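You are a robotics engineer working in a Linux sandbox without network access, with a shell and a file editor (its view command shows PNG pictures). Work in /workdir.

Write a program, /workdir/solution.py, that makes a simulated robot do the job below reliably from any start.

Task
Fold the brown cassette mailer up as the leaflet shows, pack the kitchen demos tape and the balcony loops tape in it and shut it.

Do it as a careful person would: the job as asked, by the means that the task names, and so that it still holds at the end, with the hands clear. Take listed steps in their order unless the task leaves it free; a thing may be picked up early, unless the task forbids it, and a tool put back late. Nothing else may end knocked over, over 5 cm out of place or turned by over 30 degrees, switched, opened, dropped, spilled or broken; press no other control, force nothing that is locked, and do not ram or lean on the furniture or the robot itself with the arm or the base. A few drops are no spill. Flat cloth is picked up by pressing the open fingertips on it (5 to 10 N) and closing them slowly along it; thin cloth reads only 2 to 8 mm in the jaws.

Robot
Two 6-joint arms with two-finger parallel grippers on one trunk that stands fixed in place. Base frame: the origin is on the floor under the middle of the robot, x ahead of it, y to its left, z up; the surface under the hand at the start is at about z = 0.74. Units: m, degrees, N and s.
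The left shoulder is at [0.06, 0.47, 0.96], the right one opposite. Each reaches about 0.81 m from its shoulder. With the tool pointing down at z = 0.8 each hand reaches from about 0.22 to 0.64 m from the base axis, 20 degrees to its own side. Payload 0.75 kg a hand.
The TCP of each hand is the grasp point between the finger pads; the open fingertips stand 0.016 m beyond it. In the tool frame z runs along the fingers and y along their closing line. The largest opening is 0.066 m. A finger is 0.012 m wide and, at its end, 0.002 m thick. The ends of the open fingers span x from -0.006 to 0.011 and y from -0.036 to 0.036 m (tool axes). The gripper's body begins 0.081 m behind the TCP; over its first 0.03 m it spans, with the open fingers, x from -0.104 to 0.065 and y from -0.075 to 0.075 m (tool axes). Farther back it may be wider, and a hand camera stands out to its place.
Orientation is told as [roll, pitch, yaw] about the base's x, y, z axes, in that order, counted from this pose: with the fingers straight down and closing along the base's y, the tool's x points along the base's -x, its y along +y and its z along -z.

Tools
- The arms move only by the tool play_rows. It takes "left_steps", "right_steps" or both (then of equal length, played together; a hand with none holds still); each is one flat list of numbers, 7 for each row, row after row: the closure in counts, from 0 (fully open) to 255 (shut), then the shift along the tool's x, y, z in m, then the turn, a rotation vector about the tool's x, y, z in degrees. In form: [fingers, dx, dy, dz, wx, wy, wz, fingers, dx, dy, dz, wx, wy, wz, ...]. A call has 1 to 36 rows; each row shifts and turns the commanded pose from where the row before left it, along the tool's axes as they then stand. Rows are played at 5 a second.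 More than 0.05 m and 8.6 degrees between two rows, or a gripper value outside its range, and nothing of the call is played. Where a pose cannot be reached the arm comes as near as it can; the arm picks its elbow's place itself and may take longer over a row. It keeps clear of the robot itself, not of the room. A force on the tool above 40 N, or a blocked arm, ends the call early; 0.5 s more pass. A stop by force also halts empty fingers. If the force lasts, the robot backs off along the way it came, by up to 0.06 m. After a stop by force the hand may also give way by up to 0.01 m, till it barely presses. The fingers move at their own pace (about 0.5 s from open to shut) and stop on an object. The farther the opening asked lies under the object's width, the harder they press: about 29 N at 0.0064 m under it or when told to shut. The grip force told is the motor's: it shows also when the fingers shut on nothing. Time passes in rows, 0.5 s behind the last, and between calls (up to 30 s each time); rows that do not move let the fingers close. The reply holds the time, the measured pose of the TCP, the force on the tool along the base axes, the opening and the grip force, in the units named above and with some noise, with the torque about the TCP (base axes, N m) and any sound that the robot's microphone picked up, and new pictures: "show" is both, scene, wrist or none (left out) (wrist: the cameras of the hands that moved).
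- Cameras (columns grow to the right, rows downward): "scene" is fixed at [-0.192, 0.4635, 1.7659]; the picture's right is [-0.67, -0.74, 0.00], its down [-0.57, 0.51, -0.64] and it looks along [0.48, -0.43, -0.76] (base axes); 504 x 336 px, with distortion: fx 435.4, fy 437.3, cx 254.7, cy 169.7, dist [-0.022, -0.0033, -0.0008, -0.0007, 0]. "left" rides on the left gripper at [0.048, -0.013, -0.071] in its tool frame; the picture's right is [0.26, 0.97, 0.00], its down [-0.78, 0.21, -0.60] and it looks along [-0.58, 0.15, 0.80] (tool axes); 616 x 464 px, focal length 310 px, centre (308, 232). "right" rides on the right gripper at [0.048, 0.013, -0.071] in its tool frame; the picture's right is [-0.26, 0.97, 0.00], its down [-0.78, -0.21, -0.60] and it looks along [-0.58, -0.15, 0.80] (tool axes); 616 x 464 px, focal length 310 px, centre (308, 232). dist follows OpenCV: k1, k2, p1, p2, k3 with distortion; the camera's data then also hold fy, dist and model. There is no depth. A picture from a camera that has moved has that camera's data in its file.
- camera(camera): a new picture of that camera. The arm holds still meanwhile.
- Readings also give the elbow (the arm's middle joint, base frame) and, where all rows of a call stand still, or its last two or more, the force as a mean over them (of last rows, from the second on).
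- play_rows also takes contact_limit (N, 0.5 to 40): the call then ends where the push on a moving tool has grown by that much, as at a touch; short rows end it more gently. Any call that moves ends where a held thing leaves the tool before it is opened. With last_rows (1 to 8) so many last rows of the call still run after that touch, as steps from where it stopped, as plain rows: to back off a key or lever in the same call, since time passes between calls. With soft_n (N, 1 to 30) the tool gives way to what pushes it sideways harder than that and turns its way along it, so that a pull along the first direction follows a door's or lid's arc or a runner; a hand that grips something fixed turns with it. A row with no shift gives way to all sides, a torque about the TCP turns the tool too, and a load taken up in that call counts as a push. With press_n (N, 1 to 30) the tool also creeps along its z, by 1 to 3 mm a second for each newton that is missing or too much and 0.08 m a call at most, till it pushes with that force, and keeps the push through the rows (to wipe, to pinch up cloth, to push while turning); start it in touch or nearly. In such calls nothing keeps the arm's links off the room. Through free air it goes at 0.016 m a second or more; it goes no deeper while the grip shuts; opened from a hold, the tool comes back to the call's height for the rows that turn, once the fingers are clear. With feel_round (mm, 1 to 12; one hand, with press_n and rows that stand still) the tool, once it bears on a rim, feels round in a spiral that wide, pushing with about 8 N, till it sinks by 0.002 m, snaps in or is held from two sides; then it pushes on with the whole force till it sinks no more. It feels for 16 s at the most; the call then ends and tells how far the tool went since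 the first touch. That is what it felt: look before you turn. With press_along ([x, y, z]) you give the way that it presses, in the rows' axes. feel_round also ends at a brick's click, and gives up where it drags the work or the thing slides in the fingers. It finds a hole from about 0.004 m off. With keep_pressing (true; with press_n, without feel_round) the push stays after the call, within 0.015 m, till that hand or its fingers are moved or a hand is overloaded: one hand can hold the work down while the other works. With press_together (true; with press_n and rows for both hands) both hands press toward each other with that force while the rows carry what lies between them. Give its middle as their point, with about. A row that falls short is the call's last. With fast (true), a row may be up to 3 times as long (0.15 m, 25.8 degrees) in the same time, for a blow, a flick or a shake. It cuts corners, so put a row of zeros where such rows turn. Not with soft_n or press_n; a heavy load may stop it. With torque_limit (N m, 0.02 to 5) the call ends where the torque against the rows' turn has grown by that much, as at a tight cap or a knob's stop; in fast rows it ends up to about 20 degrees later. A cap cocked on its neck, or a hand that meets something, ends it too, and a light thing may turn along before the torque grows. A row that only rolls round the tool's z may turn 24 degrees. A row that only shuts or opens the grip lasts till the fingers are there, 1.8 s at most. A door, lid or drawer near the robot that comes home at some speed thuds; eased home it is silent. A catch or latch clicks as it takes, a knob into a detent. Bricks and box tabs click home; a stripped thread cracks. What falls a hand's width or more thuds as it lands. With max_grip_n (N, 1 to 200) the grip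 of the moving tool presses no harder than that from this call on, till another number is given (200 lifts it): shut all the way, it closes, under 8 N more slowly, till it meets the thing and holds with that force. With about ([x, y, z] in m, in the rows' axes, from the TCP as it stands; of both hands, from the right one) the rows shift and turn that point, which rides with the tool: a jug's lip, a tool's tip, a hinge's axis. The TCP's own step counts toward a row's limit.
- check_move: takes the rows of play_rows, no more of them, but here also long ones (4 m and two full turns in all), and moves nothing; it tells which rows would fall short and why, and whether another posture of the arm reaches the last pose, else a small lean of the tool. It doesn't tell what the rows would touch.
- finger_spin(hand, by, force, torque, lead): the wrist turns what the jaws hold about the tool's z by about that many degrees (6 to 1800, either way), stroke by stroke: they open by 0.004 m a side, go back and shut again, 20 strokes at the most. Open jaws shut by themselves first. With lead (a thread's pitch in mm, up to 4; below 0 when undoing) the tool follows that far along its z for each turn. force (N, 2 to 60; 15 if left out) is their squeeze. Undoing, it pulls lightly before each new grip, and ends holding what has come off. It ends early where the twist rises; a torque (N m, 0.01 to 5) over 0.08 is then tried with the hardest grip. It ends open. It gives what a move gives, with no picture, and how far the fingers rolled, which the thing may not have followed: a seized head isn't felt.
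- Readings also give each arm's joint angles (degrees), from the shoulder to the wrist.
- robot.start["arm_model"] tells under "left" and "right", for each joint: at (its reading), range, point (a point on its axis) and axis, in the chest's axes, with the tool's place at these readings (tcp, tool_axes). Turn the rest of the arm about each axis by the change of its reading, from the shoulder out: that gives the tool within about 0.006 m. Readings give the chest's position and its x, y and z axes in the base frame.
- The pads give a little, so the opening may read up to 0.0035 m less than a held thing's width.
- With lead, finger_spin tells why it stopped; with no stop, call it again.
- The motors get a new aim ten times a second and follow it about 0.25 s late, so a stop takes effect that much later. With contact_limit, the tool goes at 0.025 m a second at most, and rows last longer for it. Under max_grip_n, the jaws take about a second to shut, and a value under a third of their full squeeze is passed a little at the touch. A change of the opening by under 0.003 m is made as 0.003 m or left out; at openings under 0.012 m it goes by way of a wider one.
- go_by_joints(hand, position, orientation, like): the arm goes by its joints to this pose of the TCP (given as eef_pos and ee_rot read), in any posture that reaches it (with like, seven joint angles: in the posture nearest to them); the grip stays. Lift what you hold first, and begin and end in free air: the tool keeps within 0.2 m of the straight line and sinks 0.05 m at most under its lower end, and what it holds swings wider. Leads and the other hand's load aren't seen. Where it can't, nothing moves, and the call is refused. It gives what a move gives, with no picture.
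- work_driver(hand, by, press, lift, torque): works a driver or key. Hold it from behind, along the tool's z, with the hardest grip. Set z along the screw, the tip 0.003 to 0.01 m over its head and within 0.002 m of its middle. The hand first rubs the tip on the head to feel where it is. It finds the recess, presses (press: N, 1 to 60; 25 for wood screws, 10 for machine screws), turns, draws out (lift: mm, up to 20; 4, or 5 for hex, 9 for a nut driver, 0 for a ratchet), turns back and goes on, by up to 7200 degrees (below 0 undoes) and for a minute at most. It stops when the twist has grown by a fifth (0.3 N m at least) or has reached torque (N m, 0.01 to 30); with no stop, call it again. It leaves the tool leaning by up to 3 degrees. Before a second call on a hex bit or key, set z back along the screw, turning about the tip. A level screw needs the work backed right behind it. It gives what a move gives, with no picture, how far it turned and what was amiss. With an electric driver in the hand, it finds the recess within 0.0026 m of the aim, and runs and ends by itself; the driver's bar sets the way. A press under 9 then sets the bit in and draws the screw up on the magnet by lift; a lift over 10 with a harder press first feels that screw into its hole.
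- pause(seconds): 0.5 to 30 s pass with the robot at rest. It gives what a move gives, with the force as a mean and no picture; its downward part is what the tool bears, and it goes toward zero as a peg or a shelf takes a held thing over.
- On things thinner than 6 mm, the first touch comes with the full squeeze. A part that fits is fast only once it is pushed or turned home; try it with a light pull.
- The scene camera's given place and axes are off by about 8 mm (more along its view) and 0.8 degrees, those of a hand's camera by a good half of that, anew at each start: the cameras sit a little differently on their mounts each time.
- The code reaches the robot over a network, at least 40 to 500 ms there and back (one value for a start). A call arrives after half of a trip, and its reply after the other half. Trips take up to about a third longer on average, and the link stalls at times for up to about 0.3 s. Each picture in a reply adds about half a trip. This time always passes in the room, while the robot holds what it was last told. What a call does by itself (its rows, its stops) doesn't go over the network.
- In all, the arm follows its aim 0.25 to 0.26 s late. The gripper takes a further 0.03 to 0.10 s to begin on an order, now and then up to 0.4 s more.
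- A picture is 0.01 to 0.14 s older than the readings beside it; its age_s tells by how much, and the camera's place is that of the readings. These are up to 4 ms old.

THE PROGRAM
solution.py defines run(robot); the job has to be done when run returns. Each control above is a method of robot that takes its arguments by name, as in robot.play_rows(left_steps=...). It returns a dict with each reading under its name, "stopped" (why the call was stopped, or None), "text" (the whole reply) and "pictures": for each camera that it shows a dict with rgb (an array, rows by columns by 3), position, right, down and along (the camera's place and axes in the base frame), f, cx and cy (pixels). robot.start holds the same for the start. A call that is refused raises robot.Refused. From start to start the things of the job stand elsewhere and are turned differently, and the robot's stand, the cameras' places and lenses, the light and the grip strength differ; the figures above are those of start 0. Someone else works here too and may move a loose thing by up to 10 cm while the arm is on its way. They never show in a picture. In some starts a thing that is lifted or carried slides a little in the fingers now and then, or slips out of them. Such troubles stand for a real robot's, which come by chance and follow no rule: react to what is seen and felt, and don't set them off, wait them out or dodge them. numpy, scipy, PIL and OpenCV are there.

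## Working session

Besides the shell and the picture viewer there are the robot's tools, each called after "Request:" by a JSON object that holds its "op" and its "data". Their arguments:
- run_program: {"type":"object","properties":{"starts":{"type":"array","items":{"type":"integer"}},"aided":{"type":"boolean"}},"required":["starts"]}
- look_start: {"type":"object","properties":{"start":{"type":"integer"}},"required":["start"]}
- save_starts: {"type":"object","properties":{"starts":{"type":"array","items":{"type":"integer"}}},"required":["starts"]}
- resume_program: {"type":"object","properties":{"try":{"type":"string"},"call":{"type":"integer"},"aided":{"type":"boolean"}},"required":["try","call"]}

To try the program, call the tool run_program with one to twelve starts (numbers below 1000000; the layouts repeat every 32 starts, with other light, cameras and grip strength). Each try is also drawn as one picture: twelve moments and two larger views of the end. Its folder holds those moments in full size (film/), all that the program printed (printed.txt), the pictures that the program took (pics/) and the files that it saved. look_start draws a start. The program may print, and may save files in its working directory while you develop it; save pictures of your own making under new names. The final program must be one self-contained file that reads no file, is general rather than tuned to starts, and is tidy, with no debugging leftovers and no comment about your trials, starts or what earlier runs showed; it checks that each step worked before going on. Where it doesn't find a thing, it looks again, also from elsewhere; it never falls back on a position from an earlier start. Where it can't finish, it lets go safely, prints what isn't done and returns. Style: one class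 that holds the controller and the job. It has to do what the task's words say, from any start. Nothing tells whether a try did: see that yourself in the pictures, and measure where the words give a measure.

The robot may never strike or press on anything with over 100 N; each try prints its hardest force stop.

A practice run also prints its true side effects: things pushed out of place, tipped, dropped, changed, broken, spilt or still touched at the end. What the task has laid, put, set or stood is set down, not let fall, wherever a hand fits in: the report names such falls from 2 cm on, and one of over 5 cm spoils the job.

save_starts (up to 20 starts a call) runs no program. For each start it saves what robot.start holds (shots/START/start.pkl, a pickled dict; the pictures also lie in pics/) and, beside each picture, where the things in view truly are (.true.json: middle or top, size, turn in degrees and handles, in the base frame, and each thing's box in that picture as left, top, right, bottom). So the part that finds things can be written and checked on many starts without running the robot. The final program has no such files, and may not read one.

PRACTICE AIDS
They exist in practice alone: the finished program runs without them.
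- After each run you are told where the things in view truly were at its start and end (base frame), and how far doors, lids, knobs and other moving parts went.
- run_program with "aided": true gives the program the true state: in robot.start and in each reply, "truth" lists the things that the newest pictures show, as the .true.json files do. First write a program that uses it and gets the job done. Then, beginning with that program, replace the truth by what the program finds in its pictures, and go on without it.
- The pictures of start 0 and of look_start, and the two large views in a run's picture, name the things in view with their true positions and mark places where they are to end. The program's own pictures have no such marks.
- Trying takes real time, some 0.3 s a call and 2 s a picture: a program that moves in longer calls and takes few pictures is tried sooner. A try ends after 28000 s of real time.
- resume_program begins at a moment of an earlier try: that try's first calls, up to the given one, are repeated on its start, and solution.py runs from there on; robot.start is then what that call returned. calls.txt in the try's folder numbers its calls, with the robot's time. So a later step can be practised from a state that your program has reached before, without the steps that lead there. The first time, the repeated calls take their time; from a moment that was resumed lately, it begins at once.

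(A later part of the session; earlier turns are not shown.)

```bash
    def side_done(self, h):
        return self.angles[f"{h} outer"] > 82 and self.angles[f"{h} top"] > 70

    def fold_right_side(self):
        h = "right"
        if self.angles["right outer"] < 30 or self.offset_from(RIGHT_STATION) > 20:
            return self.raise_right_side()
        self.stand_by(h)
        self.square_walls()
        T = self.under_side(h, self.angles["right outer"] + 9, gap=10)
        self.swing(h, up(back(T, 40), 40), 0)
        self.move(h, back(T, 40), T, step=15)
        self.roll_over(h, 75, 95, 115, 138, 160, 180)
        self.close_side(h)
        self.press("left", 0)
        self.move("left", up(self.goal("left"), 15), up(back(self.goal("left"), 50), 50), max_grip_n=200)
        self.seat_side(h)

    def hold_side(self, station):
        """Take the finished right wall in the right hand, and the mailer by it to the given place."""
        h = "right"
        T = aim(h, (-5, -80, 38), 0, 35)
        self.swing(h, shift(-20, -100, 80) @ T, 35)
        self.approach(h, up(T, 35))
        self.move(h, T, step=12)
        self.move(h, opening=0, hold=2)
        self.check_grip(h, "the side wall", 7, 12)
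        if self.offset_from(station) > 10:
            self.carry(h, station)
        return T

    def release_side(self):
        T = back(self.goal("right"), 45)
        self.press("right", 0)
        self.move("right", opening=30, hold=1)
        self.move("right", T, shift(0, -70, 20) @ T)

    def fold_left_side(self):
        h = "left"
        self.stand_by(h)
        self.scoop_side(h, self.hold_side(BOX_STATION), 15)
        self.roll_over(h, 75, 95, 115, 138, 160, 180)
        self.release_side()
        self.close_side(h)
        self.seat_side(h)

    def bring_back(self):
        """Put the standing box back to where both hands reach it."""
        self.stand_by("left")
        self.hold_side(BOX_STATION)
        self.release_side()

    # ------------------------------------------------------------ tapes

    def fit_tape(self, views, colour, guesses):
        """The best pose of a tape on its long edge (robot's frame), and the share of it that shows its colour."""
        def body(x):
            return [cuboid(place(*x) @ shift(z=53), TAPE - [0, 0, 18])]

        def score(x):
            return overlap(views, colour, body(x))

        x, best = max((climb(score, x, (8, 8, 8), 5) for x in sorted(guesses, key=score)[-3:]), key=lambda r: r[1])
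        area = sum(silhouette(view, view.camera, body(x), view.marks[colour].shape, .5).sum() for view in views)
        return place(*x) @ shift(z=44), .5 + best / (2 * area + 1)

    def find_tape(self, name):
        """Find a tape from high up, then measure it from two sides."""
        h, colour = "right", TAPES[name]
        grid = [(x, y, yaw) for x in range(240, 580, 25) for y in range(-460, 20, 15) for yaw in (-40, -13, 13, 40)]
        for point in ((310, -200, 1020), (300, -330, 1020), (260, -90, 1020)):
            self.swing(h, inv(self.box) @ aim(h, point), OPEN)
            tape, share = self.fit_tape([self.view(h)], colour, grid)
            if share < .45:
                continue
            views = []
            for yaw, fore, out in ((0, 5, 0), (-50, 0, 25)):
                self.swing(h, inv(self.box) @ pose(tape[:3, 3]) @ back(aim(h, (-25, -10, 0), yaw, fore, out), 135))
                views.append(self.view(h))
            tape, share = self.fit_tape(views, colour, [(*tape[:2, 3], yaw_of(tape) + d) for d in (-15, 0, 15)])
            if share > .45:
                return tape
        raise Setback(f"the {name} is not to be seen")

    def pack_tape(self, name):
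        """Stand a tape on its edge in the box, leaning forward, and let it down flat on the lower finger."""
        h, floor = "right", CARD + TAPE[1] * len(self.packed)
        if self.offset_from(BOX_STATION) > 25:
            return self.bring_back()
        self.stand_by("left")
        grip = aim(h, (0, 0, 22), 0, 18)
        T = inv(self.box) @ self.find_tape(name) @ grip
        self.swing(h, up(T, 80), 40)
        self.approach(h, up(T, 25))
        self.move(h, T, step=10)
        self.move(h, opening=0, hold=2)
        self.check_grip(h, f"the {name}", 13, 20)

        def leaning(angle, height=0):
            return shift(36, 0, floor + height) @ turn(y=angle - 90) @ turn(z=90) @ shift(0, -8.5, 35) @ grip

        def under_rim(angle, pitch, depth, opening):
            point = (36 - 70 * cos(angle) + depth * cos(pitch) + opening / 2 * sin(pitch), 0,
                     floor + 70 * sin(angle) - depth * sin(pitch) + opening / 2 * cos(pitch))
            return pose(point, leaning(pitch)[:3, :3]), opening

        self.move(h, up(T, 85), step=15)
        self.check_grip(h, f"the {name}", 13, 20)
        self.swing(h, shift(-50, -240, 110) @ leaning(58), angle=5)
        self.approach(h, shift(-40, -100, 90) @ leaning(55), shift(-20, 0, 75) @ leaning(53), leaning(52, 45),
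                      leaning(50, 8), step=15)
        self.check_grip(h, f"the {name}", 13, 20)
        self.move(h, leaning(49, -1), step=3, hold=1)
        self.track({h: [under_rim(49, 49, 13, 17), under_rim(49, 50, 13, 26)]}, step=8, angle=4, hold=1)
        self.track({h: [under_rim(42, 60, 11, 26), under_rim(35, 70, 9, 24), under_rim(30, 78, 7, 24)]},
                   step=4, angle=4, hold=1)
        self.track({h: [under_rim(28, 79, 0, 24), under_rim(28, 78, -8, 24)]}, step=3, angle=4, hold=1)
        T = back(self.goal(h), 60)
        self.move(h, T, shift(-50, -20, 45) @ T, shift(-50, -120, 60) @ T)
        self.packed.append(name)

    # ------------------------------------------------------------ the lid

    def crease_flap(self):
        h = "left"
        if self.offset_from(BOX_STATION) > 25:
            return self.bring_back()

        def grip(angle):
            return clamp("flap", {**WALLS_UP, "lid": self.angles["lid"], "flap": angle}, 240, 36, -118, 1)

        now = self.angles["flap"]
        self.stand_by("right")
        self.swing(h, up(back(grip(now), 70), 20), 30)
        self.approach(h, back(grip(now), 45))
        self.move(h, grip(now), step=12, hold=1)
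        self.move(h, opening=0, hold=2)
        self.check_grip(h, "the tuck flap", 1, 5)
        self.press(h, 10)
        self.move(h, hold=1)
        self.move(h, *[grip(a) for a in (15, 30, 45, 60, 75, 90, 110, 132) if a > now], angle=4, hold=1)
        self.angles["flap"] = 76
        self.call("pause", seconds=30)
        self.move(h, grip(110), grip(90), grip(76), angle=4)
        self.press(h, 0)
        self.move(h, opening=20, hold=2)
        self.move(h, back(grip(76), 50), up(back(grip(76), 80), 40))

    def crease_wing(self, h):
        """Hold the front wall in the other hand and push a wing round until it stays square to the lid."""
        holder, wing, s = OTHER[h], f"{h} wing", SIGN[h]
        y, lean, face, duck = (-22, 8, -1, 22) if holder == "left" else (27, 38, 1, 0)
        T = clamp("front", WALLS_UP, -91, -s * y, s * lean, -s * face)
        way_in = [back(pose(T[:3, 3], (turn(y=-k * duck) @ T)[:3, :3]), distance)
                  for distance, k in ((60, 1), (32, 1), (10, 1), (0, .6), (0, 0))]
        way_in[0] = shift(-20, -40 * s, 20) @ way_in[0]
        first, last = np.array(WING_POSTURES[h])

        def behind(angle, gap=4):
            lid = self.angles["lid"] + np.interp(angle, (0, 20, 60, 140), (0, 6, 6, -3))
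            point = spot(wing, {**WALLS_UP, "lid": lid, wing: angle}, 155.5, 110 * s, -gap)
            return aim(h, point, *first + (last - first) * min(angle / 140, 1) + [0, max(angle - 135, 0) / 2, 0])

        self.stand_by(h)
        self.swing(holder, way_in[0], 30)
        self.approach(holder, way_in[1])
        self.move(holder, *way_in[2:], step=10, hold=1)
        self.move(holder, opening=0, hold=2)
        self.check_grip(holder, "the front wall", 1, 5)
        self.press(holder, 10)
        self.move(holder, hold=1)
        now = np.clip(self.angles[wing], 0, 70)
        self.swing(h, up(back(behind(now, 20), 60), 20), 0)
        self.move(h, back(behind(now, 20), 40), behind(now, 20), step=15, hold=1)
        self.move(h, *[behind(a) for a in (now, 15, 30, 50, 70, 90, 110, 125, 140, 155, 166) if a >= now],
                  step=8, hold=1)
        self.angles[wing] = 94
        self.call("pause", seconds=30)
        self.move(h, *[behind(a) for a in (140, 120, 100, 80, 62)], step=8)
        self.move(h, back(behind(60), 40), up(back(behind(60), 80), 40))
        self.press(holder, 0)
        self.move(holder, opening=26, hold=2)
        self.move(holder, *way_in[-2::-1], step=15)

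    def shut_lid(self):
        """Straddle the corner of lid and flap, bring it down with the flap squeezed in, and press the lid home."""
        h, now = "left", self.angles["lid"]

        def leaning(point, fore):
            return pose(point) @ turn(y=-fore) @ turn(x=-15) @ turn(z=-90) @ DOWN

        def astride(lid):
            flap = np.interp(lid - now, (0, 15), (self.angles["flap"], np.interp(lid, (15, 35, 54, 66, 70),
                                                                                 (86, 92, 116, 116, 110))))
            angles = {**WALLS_UP, "lid": lid, "flap": flap}
            a, b = spot("flap", angles, 244, 0), spot("lid", angles, 212 - np.interp(lid, (0, 8, 50), (8, 12, 28)), 0)
            return leaning((a + b) / 2, np.degrees(np.arctan2(b[2] - a[2], b[0] - a[0]))), norm(b - a)

        def on_lid(lid, opening, fore):
            return by_finger(leaning(spot("lid", {**WALLS_UP, "lid": lid}, 184, 0), fore), opening, 1), opening

        T, opening = astride(now)
        self.stand_by("right")
        self.swing(h, shift(0, 10, 40) @ T, opening + 8)
        self.approach(h, up(T, 10))
        self.move(h, T, step=3)
        self.press(h, 4, fore=1)
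        self.track({h: [astride(a) for a in (now + 4, 15, 22, 28, 35, 42, 48, 54, 58, 62, 66, 70) if a >= now + 4]},
                   step=4, angle=4, hold=1)
        self.track({h: [on_lid(71, 44, 28), on_lid(76, 56, 22)]}, step=4, angle=4, hold=1)
        self.press(h, 10, 1)
        self.track({h: [on_lid(a, 62, 15) for a in (80, 84, 87, 90)]}, step=4, angle=4, hold=2)
        self.press(h, 16, 1)
        self.move(h, hold=4)
        self.angles.update(lid=90, flap=90)
        self.call("pause", seconds=10)
        self.press(h, 0)
        self.move(h, up(self.goal(h), 100))

    # ------------------------------------------------------------ the job

    def stages(self):
        """The job in order: what is to be done, its test, the step toward it, and the creases that this changes."""
        def at_least(panel, angle):
            return lambda: self.angles[panel] > angle

        for wall, stations in (("back", (BACK_STATION, FRONT_STATION)), ("front", (FRONT_STATION, EAR_STATION))):
            yield (f"{wall} wall up", at_least(wall, 66), partial(self.fold_wall, wall, *stations),
                   (wall, f"left {wall} ear"))
        for h in SIGN:
            yield (f"{h} ears in", partial(self.ears_in, h), partial(self.fold_ears, h),
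                   ("back", "front", f"{h} back ear", f"{h} front ear"))
        for h, step in (("right", self.fold_right_side), ("left", self.fold_left_side)):
            yield f"{h} side wall rolled", partial(self.side_done, h), step, [f"{h} {part}" for part in SIDE_PARTS]
        for name in TAPES:
            yield f"{name} packed", lambda name=name: name in self.packed, partial(self.pack_tape, name), ()
        yield "tuck flap bent", at_least("flap", 65), self.crease_flap, ("flap",)
        for h in SIGN:
            yield f"{h} wing bent", at_least(f"{h} wing", 86), partial(self.crease_wing, h), ("lid", f"{h} wing")
        yield "lid shut", at_least("lid", 86), self.shut_lid, ("lid", "flap")

    def attain(self, done, step, changed):
        """Repeat a step, and look after each, until its test holds."""
        for _ in range(TRIES):
            if done():
                return
            try:
                step()
            except Setback as setback:
                print(f"Setback: {setback}")
                self.let_go()
            self.look(changed)
        if not done():
            raise Setback("it did not work in several tries")

    def run(self):
        stages = list(self.stages())
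        try:
            self.calibrate()
            self.look()
            while stages:
                self.attain(*stages[0][1:])
                stages.pop(0)
            print("Done: both tapes are packed and the mailer is shut.")
        except Setback as setback:
            print(f"Stopped: {setback}. Not done: {', '.join(stage[0] for stage in stages)}.")
            self.let_go()


def run(robot):
    MailerPacker(robot).run()
E
cat > a_plan.py <<'E'
# ---------------------------------------------------------------- the plan

TRIES = 10
# Places of the mailer (x, y, yaw in the robot's frame) at which the hands reach the work of each stage.
BACK_STATION = (312, 215, 0)
FRONT_STATION = (415, 225, -14)
EAR_STATION = (345, 195, -6)
RIGHT_STATION = (338, 125, -5)
BOX_STATION = (360, 112, -10)
# Postures of a hand as (yaw, fore, out): for the calibration views, and at the start and end of a sweep.
SURVEY = [(15, 0, 0), (0, 20, 25), (-25, -15, 30), (-45, 10, -10), (-70, 20, 15), (-90, -15, 10), (-110, 5, 35),
          (-135, -10, -5), (-160, 15, 20), (-180, -15, 15), (-150, 0, 40), (-100, 15, 30), (-60, 0, 35), (-10, 5, 40)]
EAR_POSTURES = {"left front ear": ((30, -10, 35), (0, 8, 41)), "left back ear": ((-70, 0, 48), (-5, 22, 43)),
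                "right front ear": ((-52, 6, 22), (-100, -2, 44)), "right back ear": ((-55, 30, 24), (-16, 25, 33))}
WING_POSTURES = {"left": ((60, -28, 50), (56, 15, 62)), "right": ((-89, -29, 43), (-57, 6, 60))}
# While rolling a side: the finger's x, and the courses of the hand's out, fore and yaw.
SIDE_POSTURES = {"left": (-12, (30, 15, 10), (-10, -3), (50, 0)), "right": (-6, (48, 25, 13), (-3, 7), (52, 0))}


E
cd ..; cat > build.sh <<'E'
#!/bin/bash
cat src/a_geo.py src/a_plan.py src/b_ctl.py src/c_job.py > prog.py
E
chmod +x build.sh; ./build.sh; wc prog.py; python3 -c "import prog"
```

```text
 1302  7537 61603 prog.py
```

```bash
cd /workdir; ls; ls src dev; wc -l src/* prog.py; cat build.sh; cat src/a_geo.py
```

```text
build.sh
dev
geo.py
m.png
mk.sh
mont.py
pics
prog.py
runs
shots
solution.py
src
start0
dev:
base0.py
cal.pkl
cal2.pkl
chk.py
e1.py
e10.py
e11.py
e12.py
e13.py
e14.py
e15.py
e16.py
e17.py
e18.py
e19.py
e2.py
e20.py
e21.py
e22.py
e23.py
e24.py
e25.py
e26.py
e3.py
e4.py
e5.py
e6.py
e7.py
e8.py
e9.py
fmask.npy
geo2.py
kin.py
layouts.pkl
lib0.py
lib1.py
lib2.py
mock.py
mount.pkl
t1.py
t10.py
t11.py
t12.py
t13.py
t14.py
t15.py
t16.py
t17.py
t18.py
t19.py
t2.py
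t20.py
t21.py
t22.py
t23.py
t24.py
t25.py
t26.py
t27.py
t28.py
t3.py
t4.py
t5.py
t6.py
t7.py
t8.py
t9.py
ts.py
util.py
views.pkl
vis1.py

src:
a_geo.py
a_plan.py
b_ctl.py
c_job.py
   443 src/a_geo.py
    19 src/a_plan.py
   310 src/b_ctl.py
   530 src/c_job.py
  1302 prog.py
  2604 total
#!/bin/bash
cat src/a_geo.py src/a_plan.py src/b_ctl.py src/c_job.py > prog.py
"""Fold the cassette mailer, pack both tapes in it and shut it.

Lengths are in mm and angles in degrees; joint vectors are in radians. Unless it says otherwise, a hand's
pose is that of the point between its fingertips, in the mailer's frame: origin under the middle of the base,
x toward the lid, y to the left, z up.
"""
import re
from functools import partial
from types import SimpleNamespace

import cv2
import numpy as np
from numpy.linalg import inv, norm
from scipy.ndimage import gaussian_filter, map_coordinates
from scipy.optimize import least_squares
from scipy.spatial.transform import Rotation

SIGN = {"left": 1, "right": -1}
OTHER = {"left": "right", "right": "left"}
TABLE = 740
OPEN = 66


# ---------------------------------------------------------------- poses

def sin(angle):
    return np.sin(np.radians(angle))


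def cos(angle):
    return np.cos(np.radians(angle))


def pose(point, axes=np.eye(3)):
    T = np.eye(4)
    T[:3, :3], T[:3, 3] = axes, point[:3]
    return T


def shift(x=0, y=0, z=0):
    return pose((x, y, z))


def turn(x=0, y=0, z=0, about=(0, 0, 0)):
    """Rotation by a rotation vector about a point."""
    R = cv2.Rodrigues(np.radians([x, y, z], dtype=float))[0]
    return pose(about - R @ about, R)


def from_twist(v):
    return shift(*v[:3]) @ turn(*v[3:])


def twist(T):
    return np.r_[T[:3, 3], Rotation.from_matrix(T[:3, :3]).as_rotvec(degrees=True)]


def between(A, B, t):
    return A @ from_twist(t * twist(inv(A) @ B))


def steps_between(A, B, length, angle):
    """How many steps of at most this length and angle lead from A to B."""
    v = twist(inv(A) @ B)
    return int(max(norm(v[:3]) / length, norm(v[3:]) / angle)) + 1


def up(T, distance):
    return shift(z=distance) @ T


def back(T, distance):
    return T @ shift(z=-distance)


def place(x, y, yaw):
    """A pose on the table, in the robot's frame."""
    return shift(x, y, TABLE) @ turn(z=yaw)


def yaw_of(T):
    return np.degrees(np.arctan2(T[1, 0], T[0, 0]))


DOWN = np.diag([-1., 1, -1, 1])


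def aim(h, point, yaw=0, fore=0, out=0):
    """Hand h at a point, leaning toward the robot by fore and to its own side by out; yaw is mirrored too."""
    s = SIGN[h]
    return pose(point) @ turn(-s * out, -fore) @ turn(z=s * yaw) @ DOWN


def by_finger(T, opening, finger):
    """The hand's pose when the tip of one finger (+1 or -1 along the tool's y) is at T."""
    return T @ shift(y=-finger * (opening / 2 + 1))


# ---------------------------------------------------------------- arms

TIP = shift(3.6, 0, 16)
JOINT_POINTS = np.array([[60, 470, 912], [60, 470, 960], [119.6, 470, 1260], [119.6, 470, 1460],
                         [119.6, 470, 1560], [119.6, 470, 1664.7], [119.6, 470, 1759.8]])
JOINT_RANGE = np.radians([[-175, 175], [-104, 70], [2, 178], [-175, 175], [-105, 126], [-175, 175]])
LINK_MASSES = (.7, .7, .9)
# How far each joint trails its command, in degrees: for each N m of the arm's weight, through friction, and
# for each N m of an outer load.
SAG = np.array([0, .16, .07, .5, .1, 0])
FRICTION = np.array([.14, .6, .4, .08, .22, .2])
FRICTION_PER_WEIGHT = np.array([0, .04, 0, 0, 0, 0])
GIVE = np.array([.43, .2, .2, .6, .3, 1])


def linkage(h, q):
    """Points and axes of the joints, and the TCP's pose, in the robot's frame."""
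    s = SIGN[h]
    T, points, axes = np.eye(4), [], []
    for point, axis, angle in zip(JOINT_POINTS * [1, s, 1], [(0, 0, -s), (0, 1, 0), (0, 1, 0), (0, 0, -s),
                                                             (0, 1, 0), (0, 0, -s)], np.degrees(q)):
        T = T @ turn(*np.multiply(axis, angle), about=point)
        points.append(T[:3, :3] @ point + T[:3, 3])
        axes.append(T[:3, :3] @ axis)
    return np.array(points), np.array(axes), T @ pose(JOINT_POINTS[6] * [1, s, 1])


def forward(h, q):
    return linkage(h, q)[2]


def wrap(angle):
    return (angle + np.pi) % (2 * np.pi) - np.pi


def inverse(h, T, near=None, flipped=False):
    """Joints for a TCP pose: those nearest to near, else those with the wrist bent the given way."""
    s = SIGN[h]
    wrist = T[:3, 3] - 199.8 * T[:3, 2] - JOINT_POINTS[1] * [1, s, 1]
    upper, fore, crank = np.hypot(59.6, 300), 300, np.arctan2(59.6, 300)
    c = (wrist @ wrist - upper ** 2 - fore ** 2) / (2 * upper * fore)
    if abs(c) > 1:
        raise Setback(f"the {h} hand does not reach")
    azimuth, elbow = np.arctan2(wrist[1], wrist[0]), np.arccos(c)
    pitch = np.arctan2(norm(wrist[:2]), wrist[2]) - np.arctan2(fore * np.sin(elbow), upper + fore * c)
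    M = (turn(z=np.degrees(azimuth)) @ turn(y=np.degrees(pitch + elbow)))[:3, :3].T @ T[:3, :3]
    both = [np.array([-s * azimuth, pitch - crank, elbow + crank, -s * np.arctan2(k * M[1, 2], k * M[0, 2]),
                      k * np.arctan2(norm(M[:2, 2]), M[2, 2]), -s * np.arctan2(k * M[2, 1], -k * M[2, 0])])
            for k in (1, -1)]
    if near is None:
        return both[flipped]
    return min((near + wrap(q - near) for q in both), key=lambda q: abs(q - near).sum())


def in_range(q, margin=0):
    return (abs(q - JOINT_RANGE.mean(1)) <= np.ptp(JOINT_RANGE, axis=1) / 2 - np.radians(margin)).all()


def lead(h, q, way, wrench):
    """What to add to the joints so that they get to q, moving this way and exerting this wrench."""
    points, axes, T = linkage(h, q)
    centres = (points[2], points[4], back(T, 100)[:3, 3])
    weight = sum(mass * (np.cross(centre - points, [0, 0, -9.8]) * axes).sum(1) * (np.arange(6) <= joint)
                 for mass, centre, joint in zip(LINK_MASSES, centres, (1, 2, 5))) / 1000
    load = (np.cross(axes, T[:3, 3] - points) @ wrench[:3] + axes @ wrench[3:]) / 1000
    loaded = np.ones(6)
    loaded[1:3] = .3 + .7 * np.clip(abs(1 - load[1:3] / weight[1:3]), 0, 1)
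    return np.radians(-SAG * weight + loaded * way * (FRICTION + FRICTION_PER_WEIGHT * abs(weight)) + GIVE * load)


# ---------------------------------------------------------------- the mailer

CARD = 3


def blank():
    """Each panel of the flat blank: its parent, a point on its crease, the crease's axis and its outline."""
    round_end = [(212, 67.5), (244, 67), (254, 64), (260.5, 56.7), (263.3, 47)]
    panels = {
        "base": (None, (0, 0), (0, 0), [(-52.5, -83.3), (52.5, -83.3), (52.5, 83.3), (-52.5, 83.3)]),
        "front": ("base", (-52.5, 0), (0, 1), [(-52.5, 80), (-110, 80), (-110, -80), (-52.5, -80)]),
        "back": ("base", (52.5, 0), (0, -1), [(52.5, -80), (110.5, -80), (110.5, 80), (52.5, 80)]),
        "lid": ("back", (110.5, 0), (0, -1), [(110.5, -72), (212, -72), (212, 72), (110.5, 72)]),
        "flap": ("lid", (212, 0), (0, -1), [(x, -y) for x, y in round_end] + round_end[::-1])}
    ear = [(55.5, 80), (108.5, 80), (106.5, 103), (92.5, 126.8), (58.5, 126.8), (55.5, 122)]
    wing = [(112.5, 72), (204, 72), (188.3, 120), (157, 120), (139.3, 109.8), (125.3, 97.5), (115.5, 84)]
    for h, s in SIGN.items():
        for name, parent, crease, outline in (
                ("front ear", "front", 80, [(-x, y) for x, y in ear]),
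                ("back ear", "back", 80, ear),
                ("outer", "base", 83.3, [(-54, 83.3), (54, 83.3), (54, 141.2), (-54, 141.2)]),
                ("top", f"{h} outer", 141.2, [(-49.5, 141.2), (49.5, 141.2), (49.5, 148.1), (-49.5, 148.1)]),
                ("inner", f"{h} top", 148.1, [(-49.5, 148.1), (49.5, 148.1), (47, 203), (-47, 203)]),
                ("wing", "lid", 72, wing)):
            panels[f"{h} {name}"] = (parent, (0, s * crease), (s, 0), [(x, s * y) for x, y in outline])
    return panels


PANELS = blank()
SIDE_PARTS = ("outer", "top", "inner")
# The angles that a side's three creases take on as it is pushed up and rolled over.
ROLLING = np.array([[0, 0, 0], [30, 7, 6], [55, 11, 9], [78, 18, 13], [90, 32, 16], [90, 68, 22], [90, 85, 32],
                    [90, 90, 48], [90, 90, 70], [90, 90, 90]])
WALLS_UP = {"front": 90, "back": 90}


def folded(angles):
    """Where each panel lies at these crease angles, as a move from its place in the flat blank."""
    frames = {"base": np.eye(4)}
    for name, (parent, point, axis, _) in PANELS.items():
        if parent:
            angle = angles.get(name, 0)
            frames[name] = frames[parent]
            if angle:
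                frames[name] = frames[name] @ turn(axis[0] * angle, axis[1] * angle, about=(*point, CARD / 2))
    return frames


def spot(panel, angles, x, y, z=0):
    """Where a point of the flat blank lies at these angles; z = 0 is the panel's outer face."""
    return (folded(angles)[panel] @ [x, y, z, 1])[:3]


def clamp(panel, angles, x, y, heading, face):
    """A grip on both faces of a panel, the fingers pointing along heading in the flat blank."""
    along, closing = np.array([cos(heading), sin(heading), 0]), np.array([0, 0, face])
    return folded(angles)[panel] @ pose((x, y, CARD / 2), np.c_[np.cross(closing, along), closing, along])


def side_angles(h, total):
    return {f"{h} {part}": np.interp(total, ROLLING.sum(1), ROLLING[:, i]) for i, part in enumerate(SIDE_PARTS)}


def rim_samples(spacing=4):
    """Points all round each panel: the panel's number, the point on both faces, and the rim's direction."""
    owner, points, directions = [], [], []
    for number, (*_, outline) in enumerate(PANELS.values()):
        for a, b in zip(np.array(outline), np.roll(outline, 1, 0)):
            count = max(1, int(norm(b - a) / spacing))
            for t in (np.arange(count) + .5) / count:
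                owner.append(number)
                points.append([[*(a + t * (b - a)), z, 1] for z in (0, CARD)])
                directions.append([*(b - a) / norm(b - a), 0, 0])
    return np.array(owner), np.array(points), np.array(directions)


RIM_OWNER, RIM_POINTS, RIM_DIRECTIONS = rim_samples()
PRISMS = [np.array([(x, y, z, 1) for x, y in outline for z in (0, CARD)]) for *_, outline in PANELS.values()]


def solids(box, angles):
    return [prism @ (box @ frame).T for prism, frame in zip(PRISMS, folded(angles).values())]


TAPE = np.array([109, 17, 70])
TAPES = {"kitchen demos tape": "orange", "balcony loops tape": "blue"}


def cuboid(T, size):
    return np.array([(*size * (np.array(corner) - .5), 1) for corner in np.ndindex(2, 2, 2)]) @ T.T


# ---------------------------------------------------------------- pictures

def project(view, points):
    """Pixels of points given in the camera's frame."""
    return view.focal * points[..., :2] / np.maximum(points[..., 2:3], 1) + view.centre


def read_colours(view, rgb):
    """Take the light's cast from the grey table, and mark card, tapes and the dark robot in the picture."""
    rgb = gaussian_filter(rgb.astype(np.float32), (.8, .8, 0)) + 1
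    red, yellow = np.log(rgb[..., 0] / rgb[..., 1]), np.log(rgb[..., 1] / rgb[..., 2])
    bright = rgb.max(-1)
    grey = (bright > 60) & (abs(red) < .12) & (abs(yellow) < .22)
    cast = np.median(red[grey]), np.median(yellow[grey])
    red, yellow = red - cast[0], yellow - cast[1]
    view.light = np.median(bright[grey])
    view.grey = rgb.mean(-1)
    view.warmth = (rgb[..., 0] - np.exp(sum(cast)) * rgb[..., 2]) / view.light
    dark = (bright < .36 * view.light) & (abs(red + yellow) < .35) | (bright < .15 * view.light)
    view.dark = cv2.dilate(dark.astype(np.uint8), np.ones((5, 5)))
    marks = {"card": (red > .1) & (yellow > .17), "orange": (red > .5) & (yellow > .4),
             "blue": (red < -.25) & (yellow < -.35)}
    view.marks = {name: cv2.resize(np.where(dark, 0, 2. * mark - 1).astype(np.float32), None, fx=.5, fy=.5,
                                   interpolation=cv2.INTER_AREA) for name, mark in marks.items()}


def silhouette(view, camera, bodies, shape, scale=1):
    """The mask of convex bodies as a camera at this pose sees them."""
    mask, T = np.zeros(shape, np.uint8), inv(camera).T
    for body in bodies:
        corners = np.clip(project(view, body @ T) * scale - .5, -2000, 2000)
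        cv2.fillConvexPoly(mask, cv2.convexHull(np.round(16 * corners).astype(np.int32)), 1, shift=4)
    return mask


def overlap(views, colour, bodies):
    """Pixels of this colour less pixels of other colours under the bodies' silhouette."""
    return sum(cv2.sumElems(view.marks[colour] * silhouette(view, view.camera, bodies, view.marks[colour].shape, .5))[0]
               for view in views)


def climb(score, x, steps, rounds=4):
    """Pattern search for the highest score, halving the steps in each round."""
    x, steps = np.array(x, float), np.diag(steps).astype(float)
    best = score(x)
    for _ in range(rounds):
        improved = True
        while improved:
            improved = False
            for step in (*steps, *-steps):
                value = score(x + step)
                if value > best:
                    x, best, improved = x + step, value, True
        steps /= 2
    return x, best


def sample(image, pixels):
    return map_coordinates(image, [pixels[..., 1] - .5, pixels[..., 0] - .5], order=1, mode="nearest")


def inside(image, pixels, margin):
    return ((pixels > margin) & (pixels < np.array(image.shape[::-1]) - margin)).all(-1)


def image_normals(view, points, directions):
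    along = project(view, points + .1 * directions) - project(view, points)
    return along[:, ::-1] * [-1, 1] / (norm(along, axis=1)[:, None] + 1e-9)


def steepest_fall(image, pixels, normals, reach):
    """Where the image falls most along each normal, and by how much."""
    offsets = np.arange(-reach - 2.5, reach + 2.6, .5)
    profile = sample(image, pixels[:, None] + offsets[:, None] * normals[:, None])
    fall = profile[:, :-4] - profile[:, 4:]
    rows, peak = np.arange(len(fall))[:, None], fall[:, 3:-3].argmax(1)[:, None] + 3 + np.arange(-3, 4)
    weights = np.maximum(fall[rows, peak], 0) ** 2 + 1e-12
    offset = (offsets[2:-2][peak] * weights).sum(1) / weights.sum(1)
    return pixels + offset[:, None] * normals, fall[rows, peak][:, 3]


def card_edges(view, camera, box, angles, reach):
    """Pair the points of the mailer's silhouette with the card's edges near them in the picture."""
    mask = silhouette(view, camera, solids(box, angles), view.warmth.shape)
    frames = (inv(camera) @ box @ np.array(list(folded(angles).values())))[RIM_OWNER]
    points = np.einsum("nij,nfj->nfi", frames, RIM_POINTS)
    normals = image_normals(view, points[:, 0], np.einsum("nij,nj->ni", frames, RIM_DIRECTIONS))
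    index, normals = np.tile(np.arange(len(points)), 2), np.r_[normals, -normals]
    both = project(view, points)[index]
    face = np.einsum("nfi,ni->nf", both, normals).argmax(1)
    pixels = both[np.arange(len(face)), face]
    keep = inside(mask, pixels, reach + 3) & (points[index, 0, 2] > 30)
    for distance in (2.5, 6):
        keep &= sample(mask, pixels + distance * normals) == 0
    keep &= sample(view.dark, pixels + 2 * normals) == 0
    index, face, pixels, normals = index[keep], face[keep], pixels[keep], normals[keep]
    targets, fall = steepest_fall(view.warmth, pixels, normals, reach)
    found = (fall > .05) & (sample(view.dark, targets + 2 * normals) == 0)
    return SimpleNamespace(owner=RIM_OWNER[index[found]], points=RIM_POINTS[index, face][found],
                           targets=targets[found], normals=normals[found], sought=len(index))


def fit_outline(views, box, angles, box_slack, camera_slack, angle_slack, reaches):
    """Adjust the box's place, the cameras and the named angles until the silhouettes lie on the card's edges."""
    slack = np.r_[box_slack, np.tile(camera_slack, len(views)), list(angle_slack.values())]

    def state(x):
        x = x * slack
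        cameras = [view.camera @ from_twist(x[3 + 6 * i:9 + 6 * i]) for i, view in enumerate(views)]
        bent = {name: angles[name] + d for name, d in zip(angle_slack, x[3 + 6 * len(views):])}
        return cameras, box @ shift(x[0], x[1]) @ turn(z=x[2]), {**angles, **bent}

    def misses(x):
        cameras, placed, bent = state(x)
        frames = placed @ np.array(list(folded(bent).values()))
        return np.concatenate([
            ((project(view, np.einsum("nij,nj->ni", (inv(camera) @ frames)[e.owner], e.points)) - e.targets)
             * e.normals).sum(1) for view, camera, e in zip(views, cameras, edges)])

    def residuals(x):
        d = misses(x) / scale
        return np.r_[np.sign(d) * np.sqrt(np.log1p(d ** 2)), 2 * x]

    x = np.zeros(len(slack))
    for reach in reaches:
        cameras, placed, bent = state(x)
        edges, scale = [card_edges(*pair, placed, bent, reach) for pair in zip(views, cameras)], max(.8, reach / 4)
        result = least_squares(residuals, x, max_nfev=12, xtol=1e-3, ftol=1e-4)
        x = result.x
    hits = (abs(misses(x)) < 1.5).sum()
    cameras, placed, bent = state(x)
    return SimpleNamespace(cameras=cameras, box=placed, angles=bent, hits=hits,
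                           quality=hits / max(sum(e.sought for e in edges), 60),
                           information=result.jac.T @ result.jac / np.outer(slack, slack))


def finger_rims(opening):
    """Points, directions and outward directions of the fingers' edges that a hand's camera sees (TCP frame)."""
    rims = []
    for k in (1, -1):
        for s in range(3, 44, 3):
            rims.append([(-1.21 - .364 * s, k * (opening / 2 - .06 + .101 * s), 16 - s), (-.364, .101 * k, -1),
                         (-1, -k, 0)])
            if s < 32:
                rims.append([(8.48 + .203 * s, k * (opening / 2 + 2.11 + .43 * s), 16 - s), (.203, .43 * k, -1),
                             (1, k, 0)])
        rims += [[(x, k * opening / 2, 16), (1, 0, 0), (0, -k, 1)] for x in (0, 2, 4, 6)]
    return np.array(rims, float).transpose(1, 0, 2)


def fit_mount(views, mount):
    """Where a hand's camera sits on the hand, from the fingers' edges in its pictures."""
    slack = np.r_[[6] * 3, [.9] * 3]

    def seen(x, points):
        T = inv(mount) @ from_twist(x * slack)
        return points @ T[:3, :3].T + T[:3, 3]

    def residuals(x):
        return np.concatenate([((project(view, seen(x, points)) - targets) * normals).sum(1)
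                               for view, points, targets, normals in edges] + [x])

    x = np.zeros(6)
    for reach in (22, 10, 4, 3):
        edges = []
        for view in views:
            points, directions, outward = finger_rims(view.opening)
            near = seen(x, points)
            pixels, normals = project(view, near), image_normals(view, near, seen(x, points + directions) - near)
            normals *= np.sign(((project(view, seen(x, points + .1 * outward)) - pixels) * normals).sum(1))[:, None]
            rough, _ = steepest_fall(-np.minimum(view.grey, .65 * view.light), pixels, normals, reach)
            targets, rise = steepest_fall(-view.grey, rough, normals, 1)
            keep = (inside(view.grey, pixels, 5) & (rise > .1 * view.light)
                    & (sample(view.grey, targets - 3 * normals) < .45 * view.light))
            edges.append((view, points[keep], targets[keep], normals[keep]))
        x = least_squares(residuals, x, loss="cauchy", f_scale=max(.7, reach / 5)).x
    return inv(from_twist(x * slack)) @ mount


class Setback(Exception):
    """A step did not go as planned."""
```

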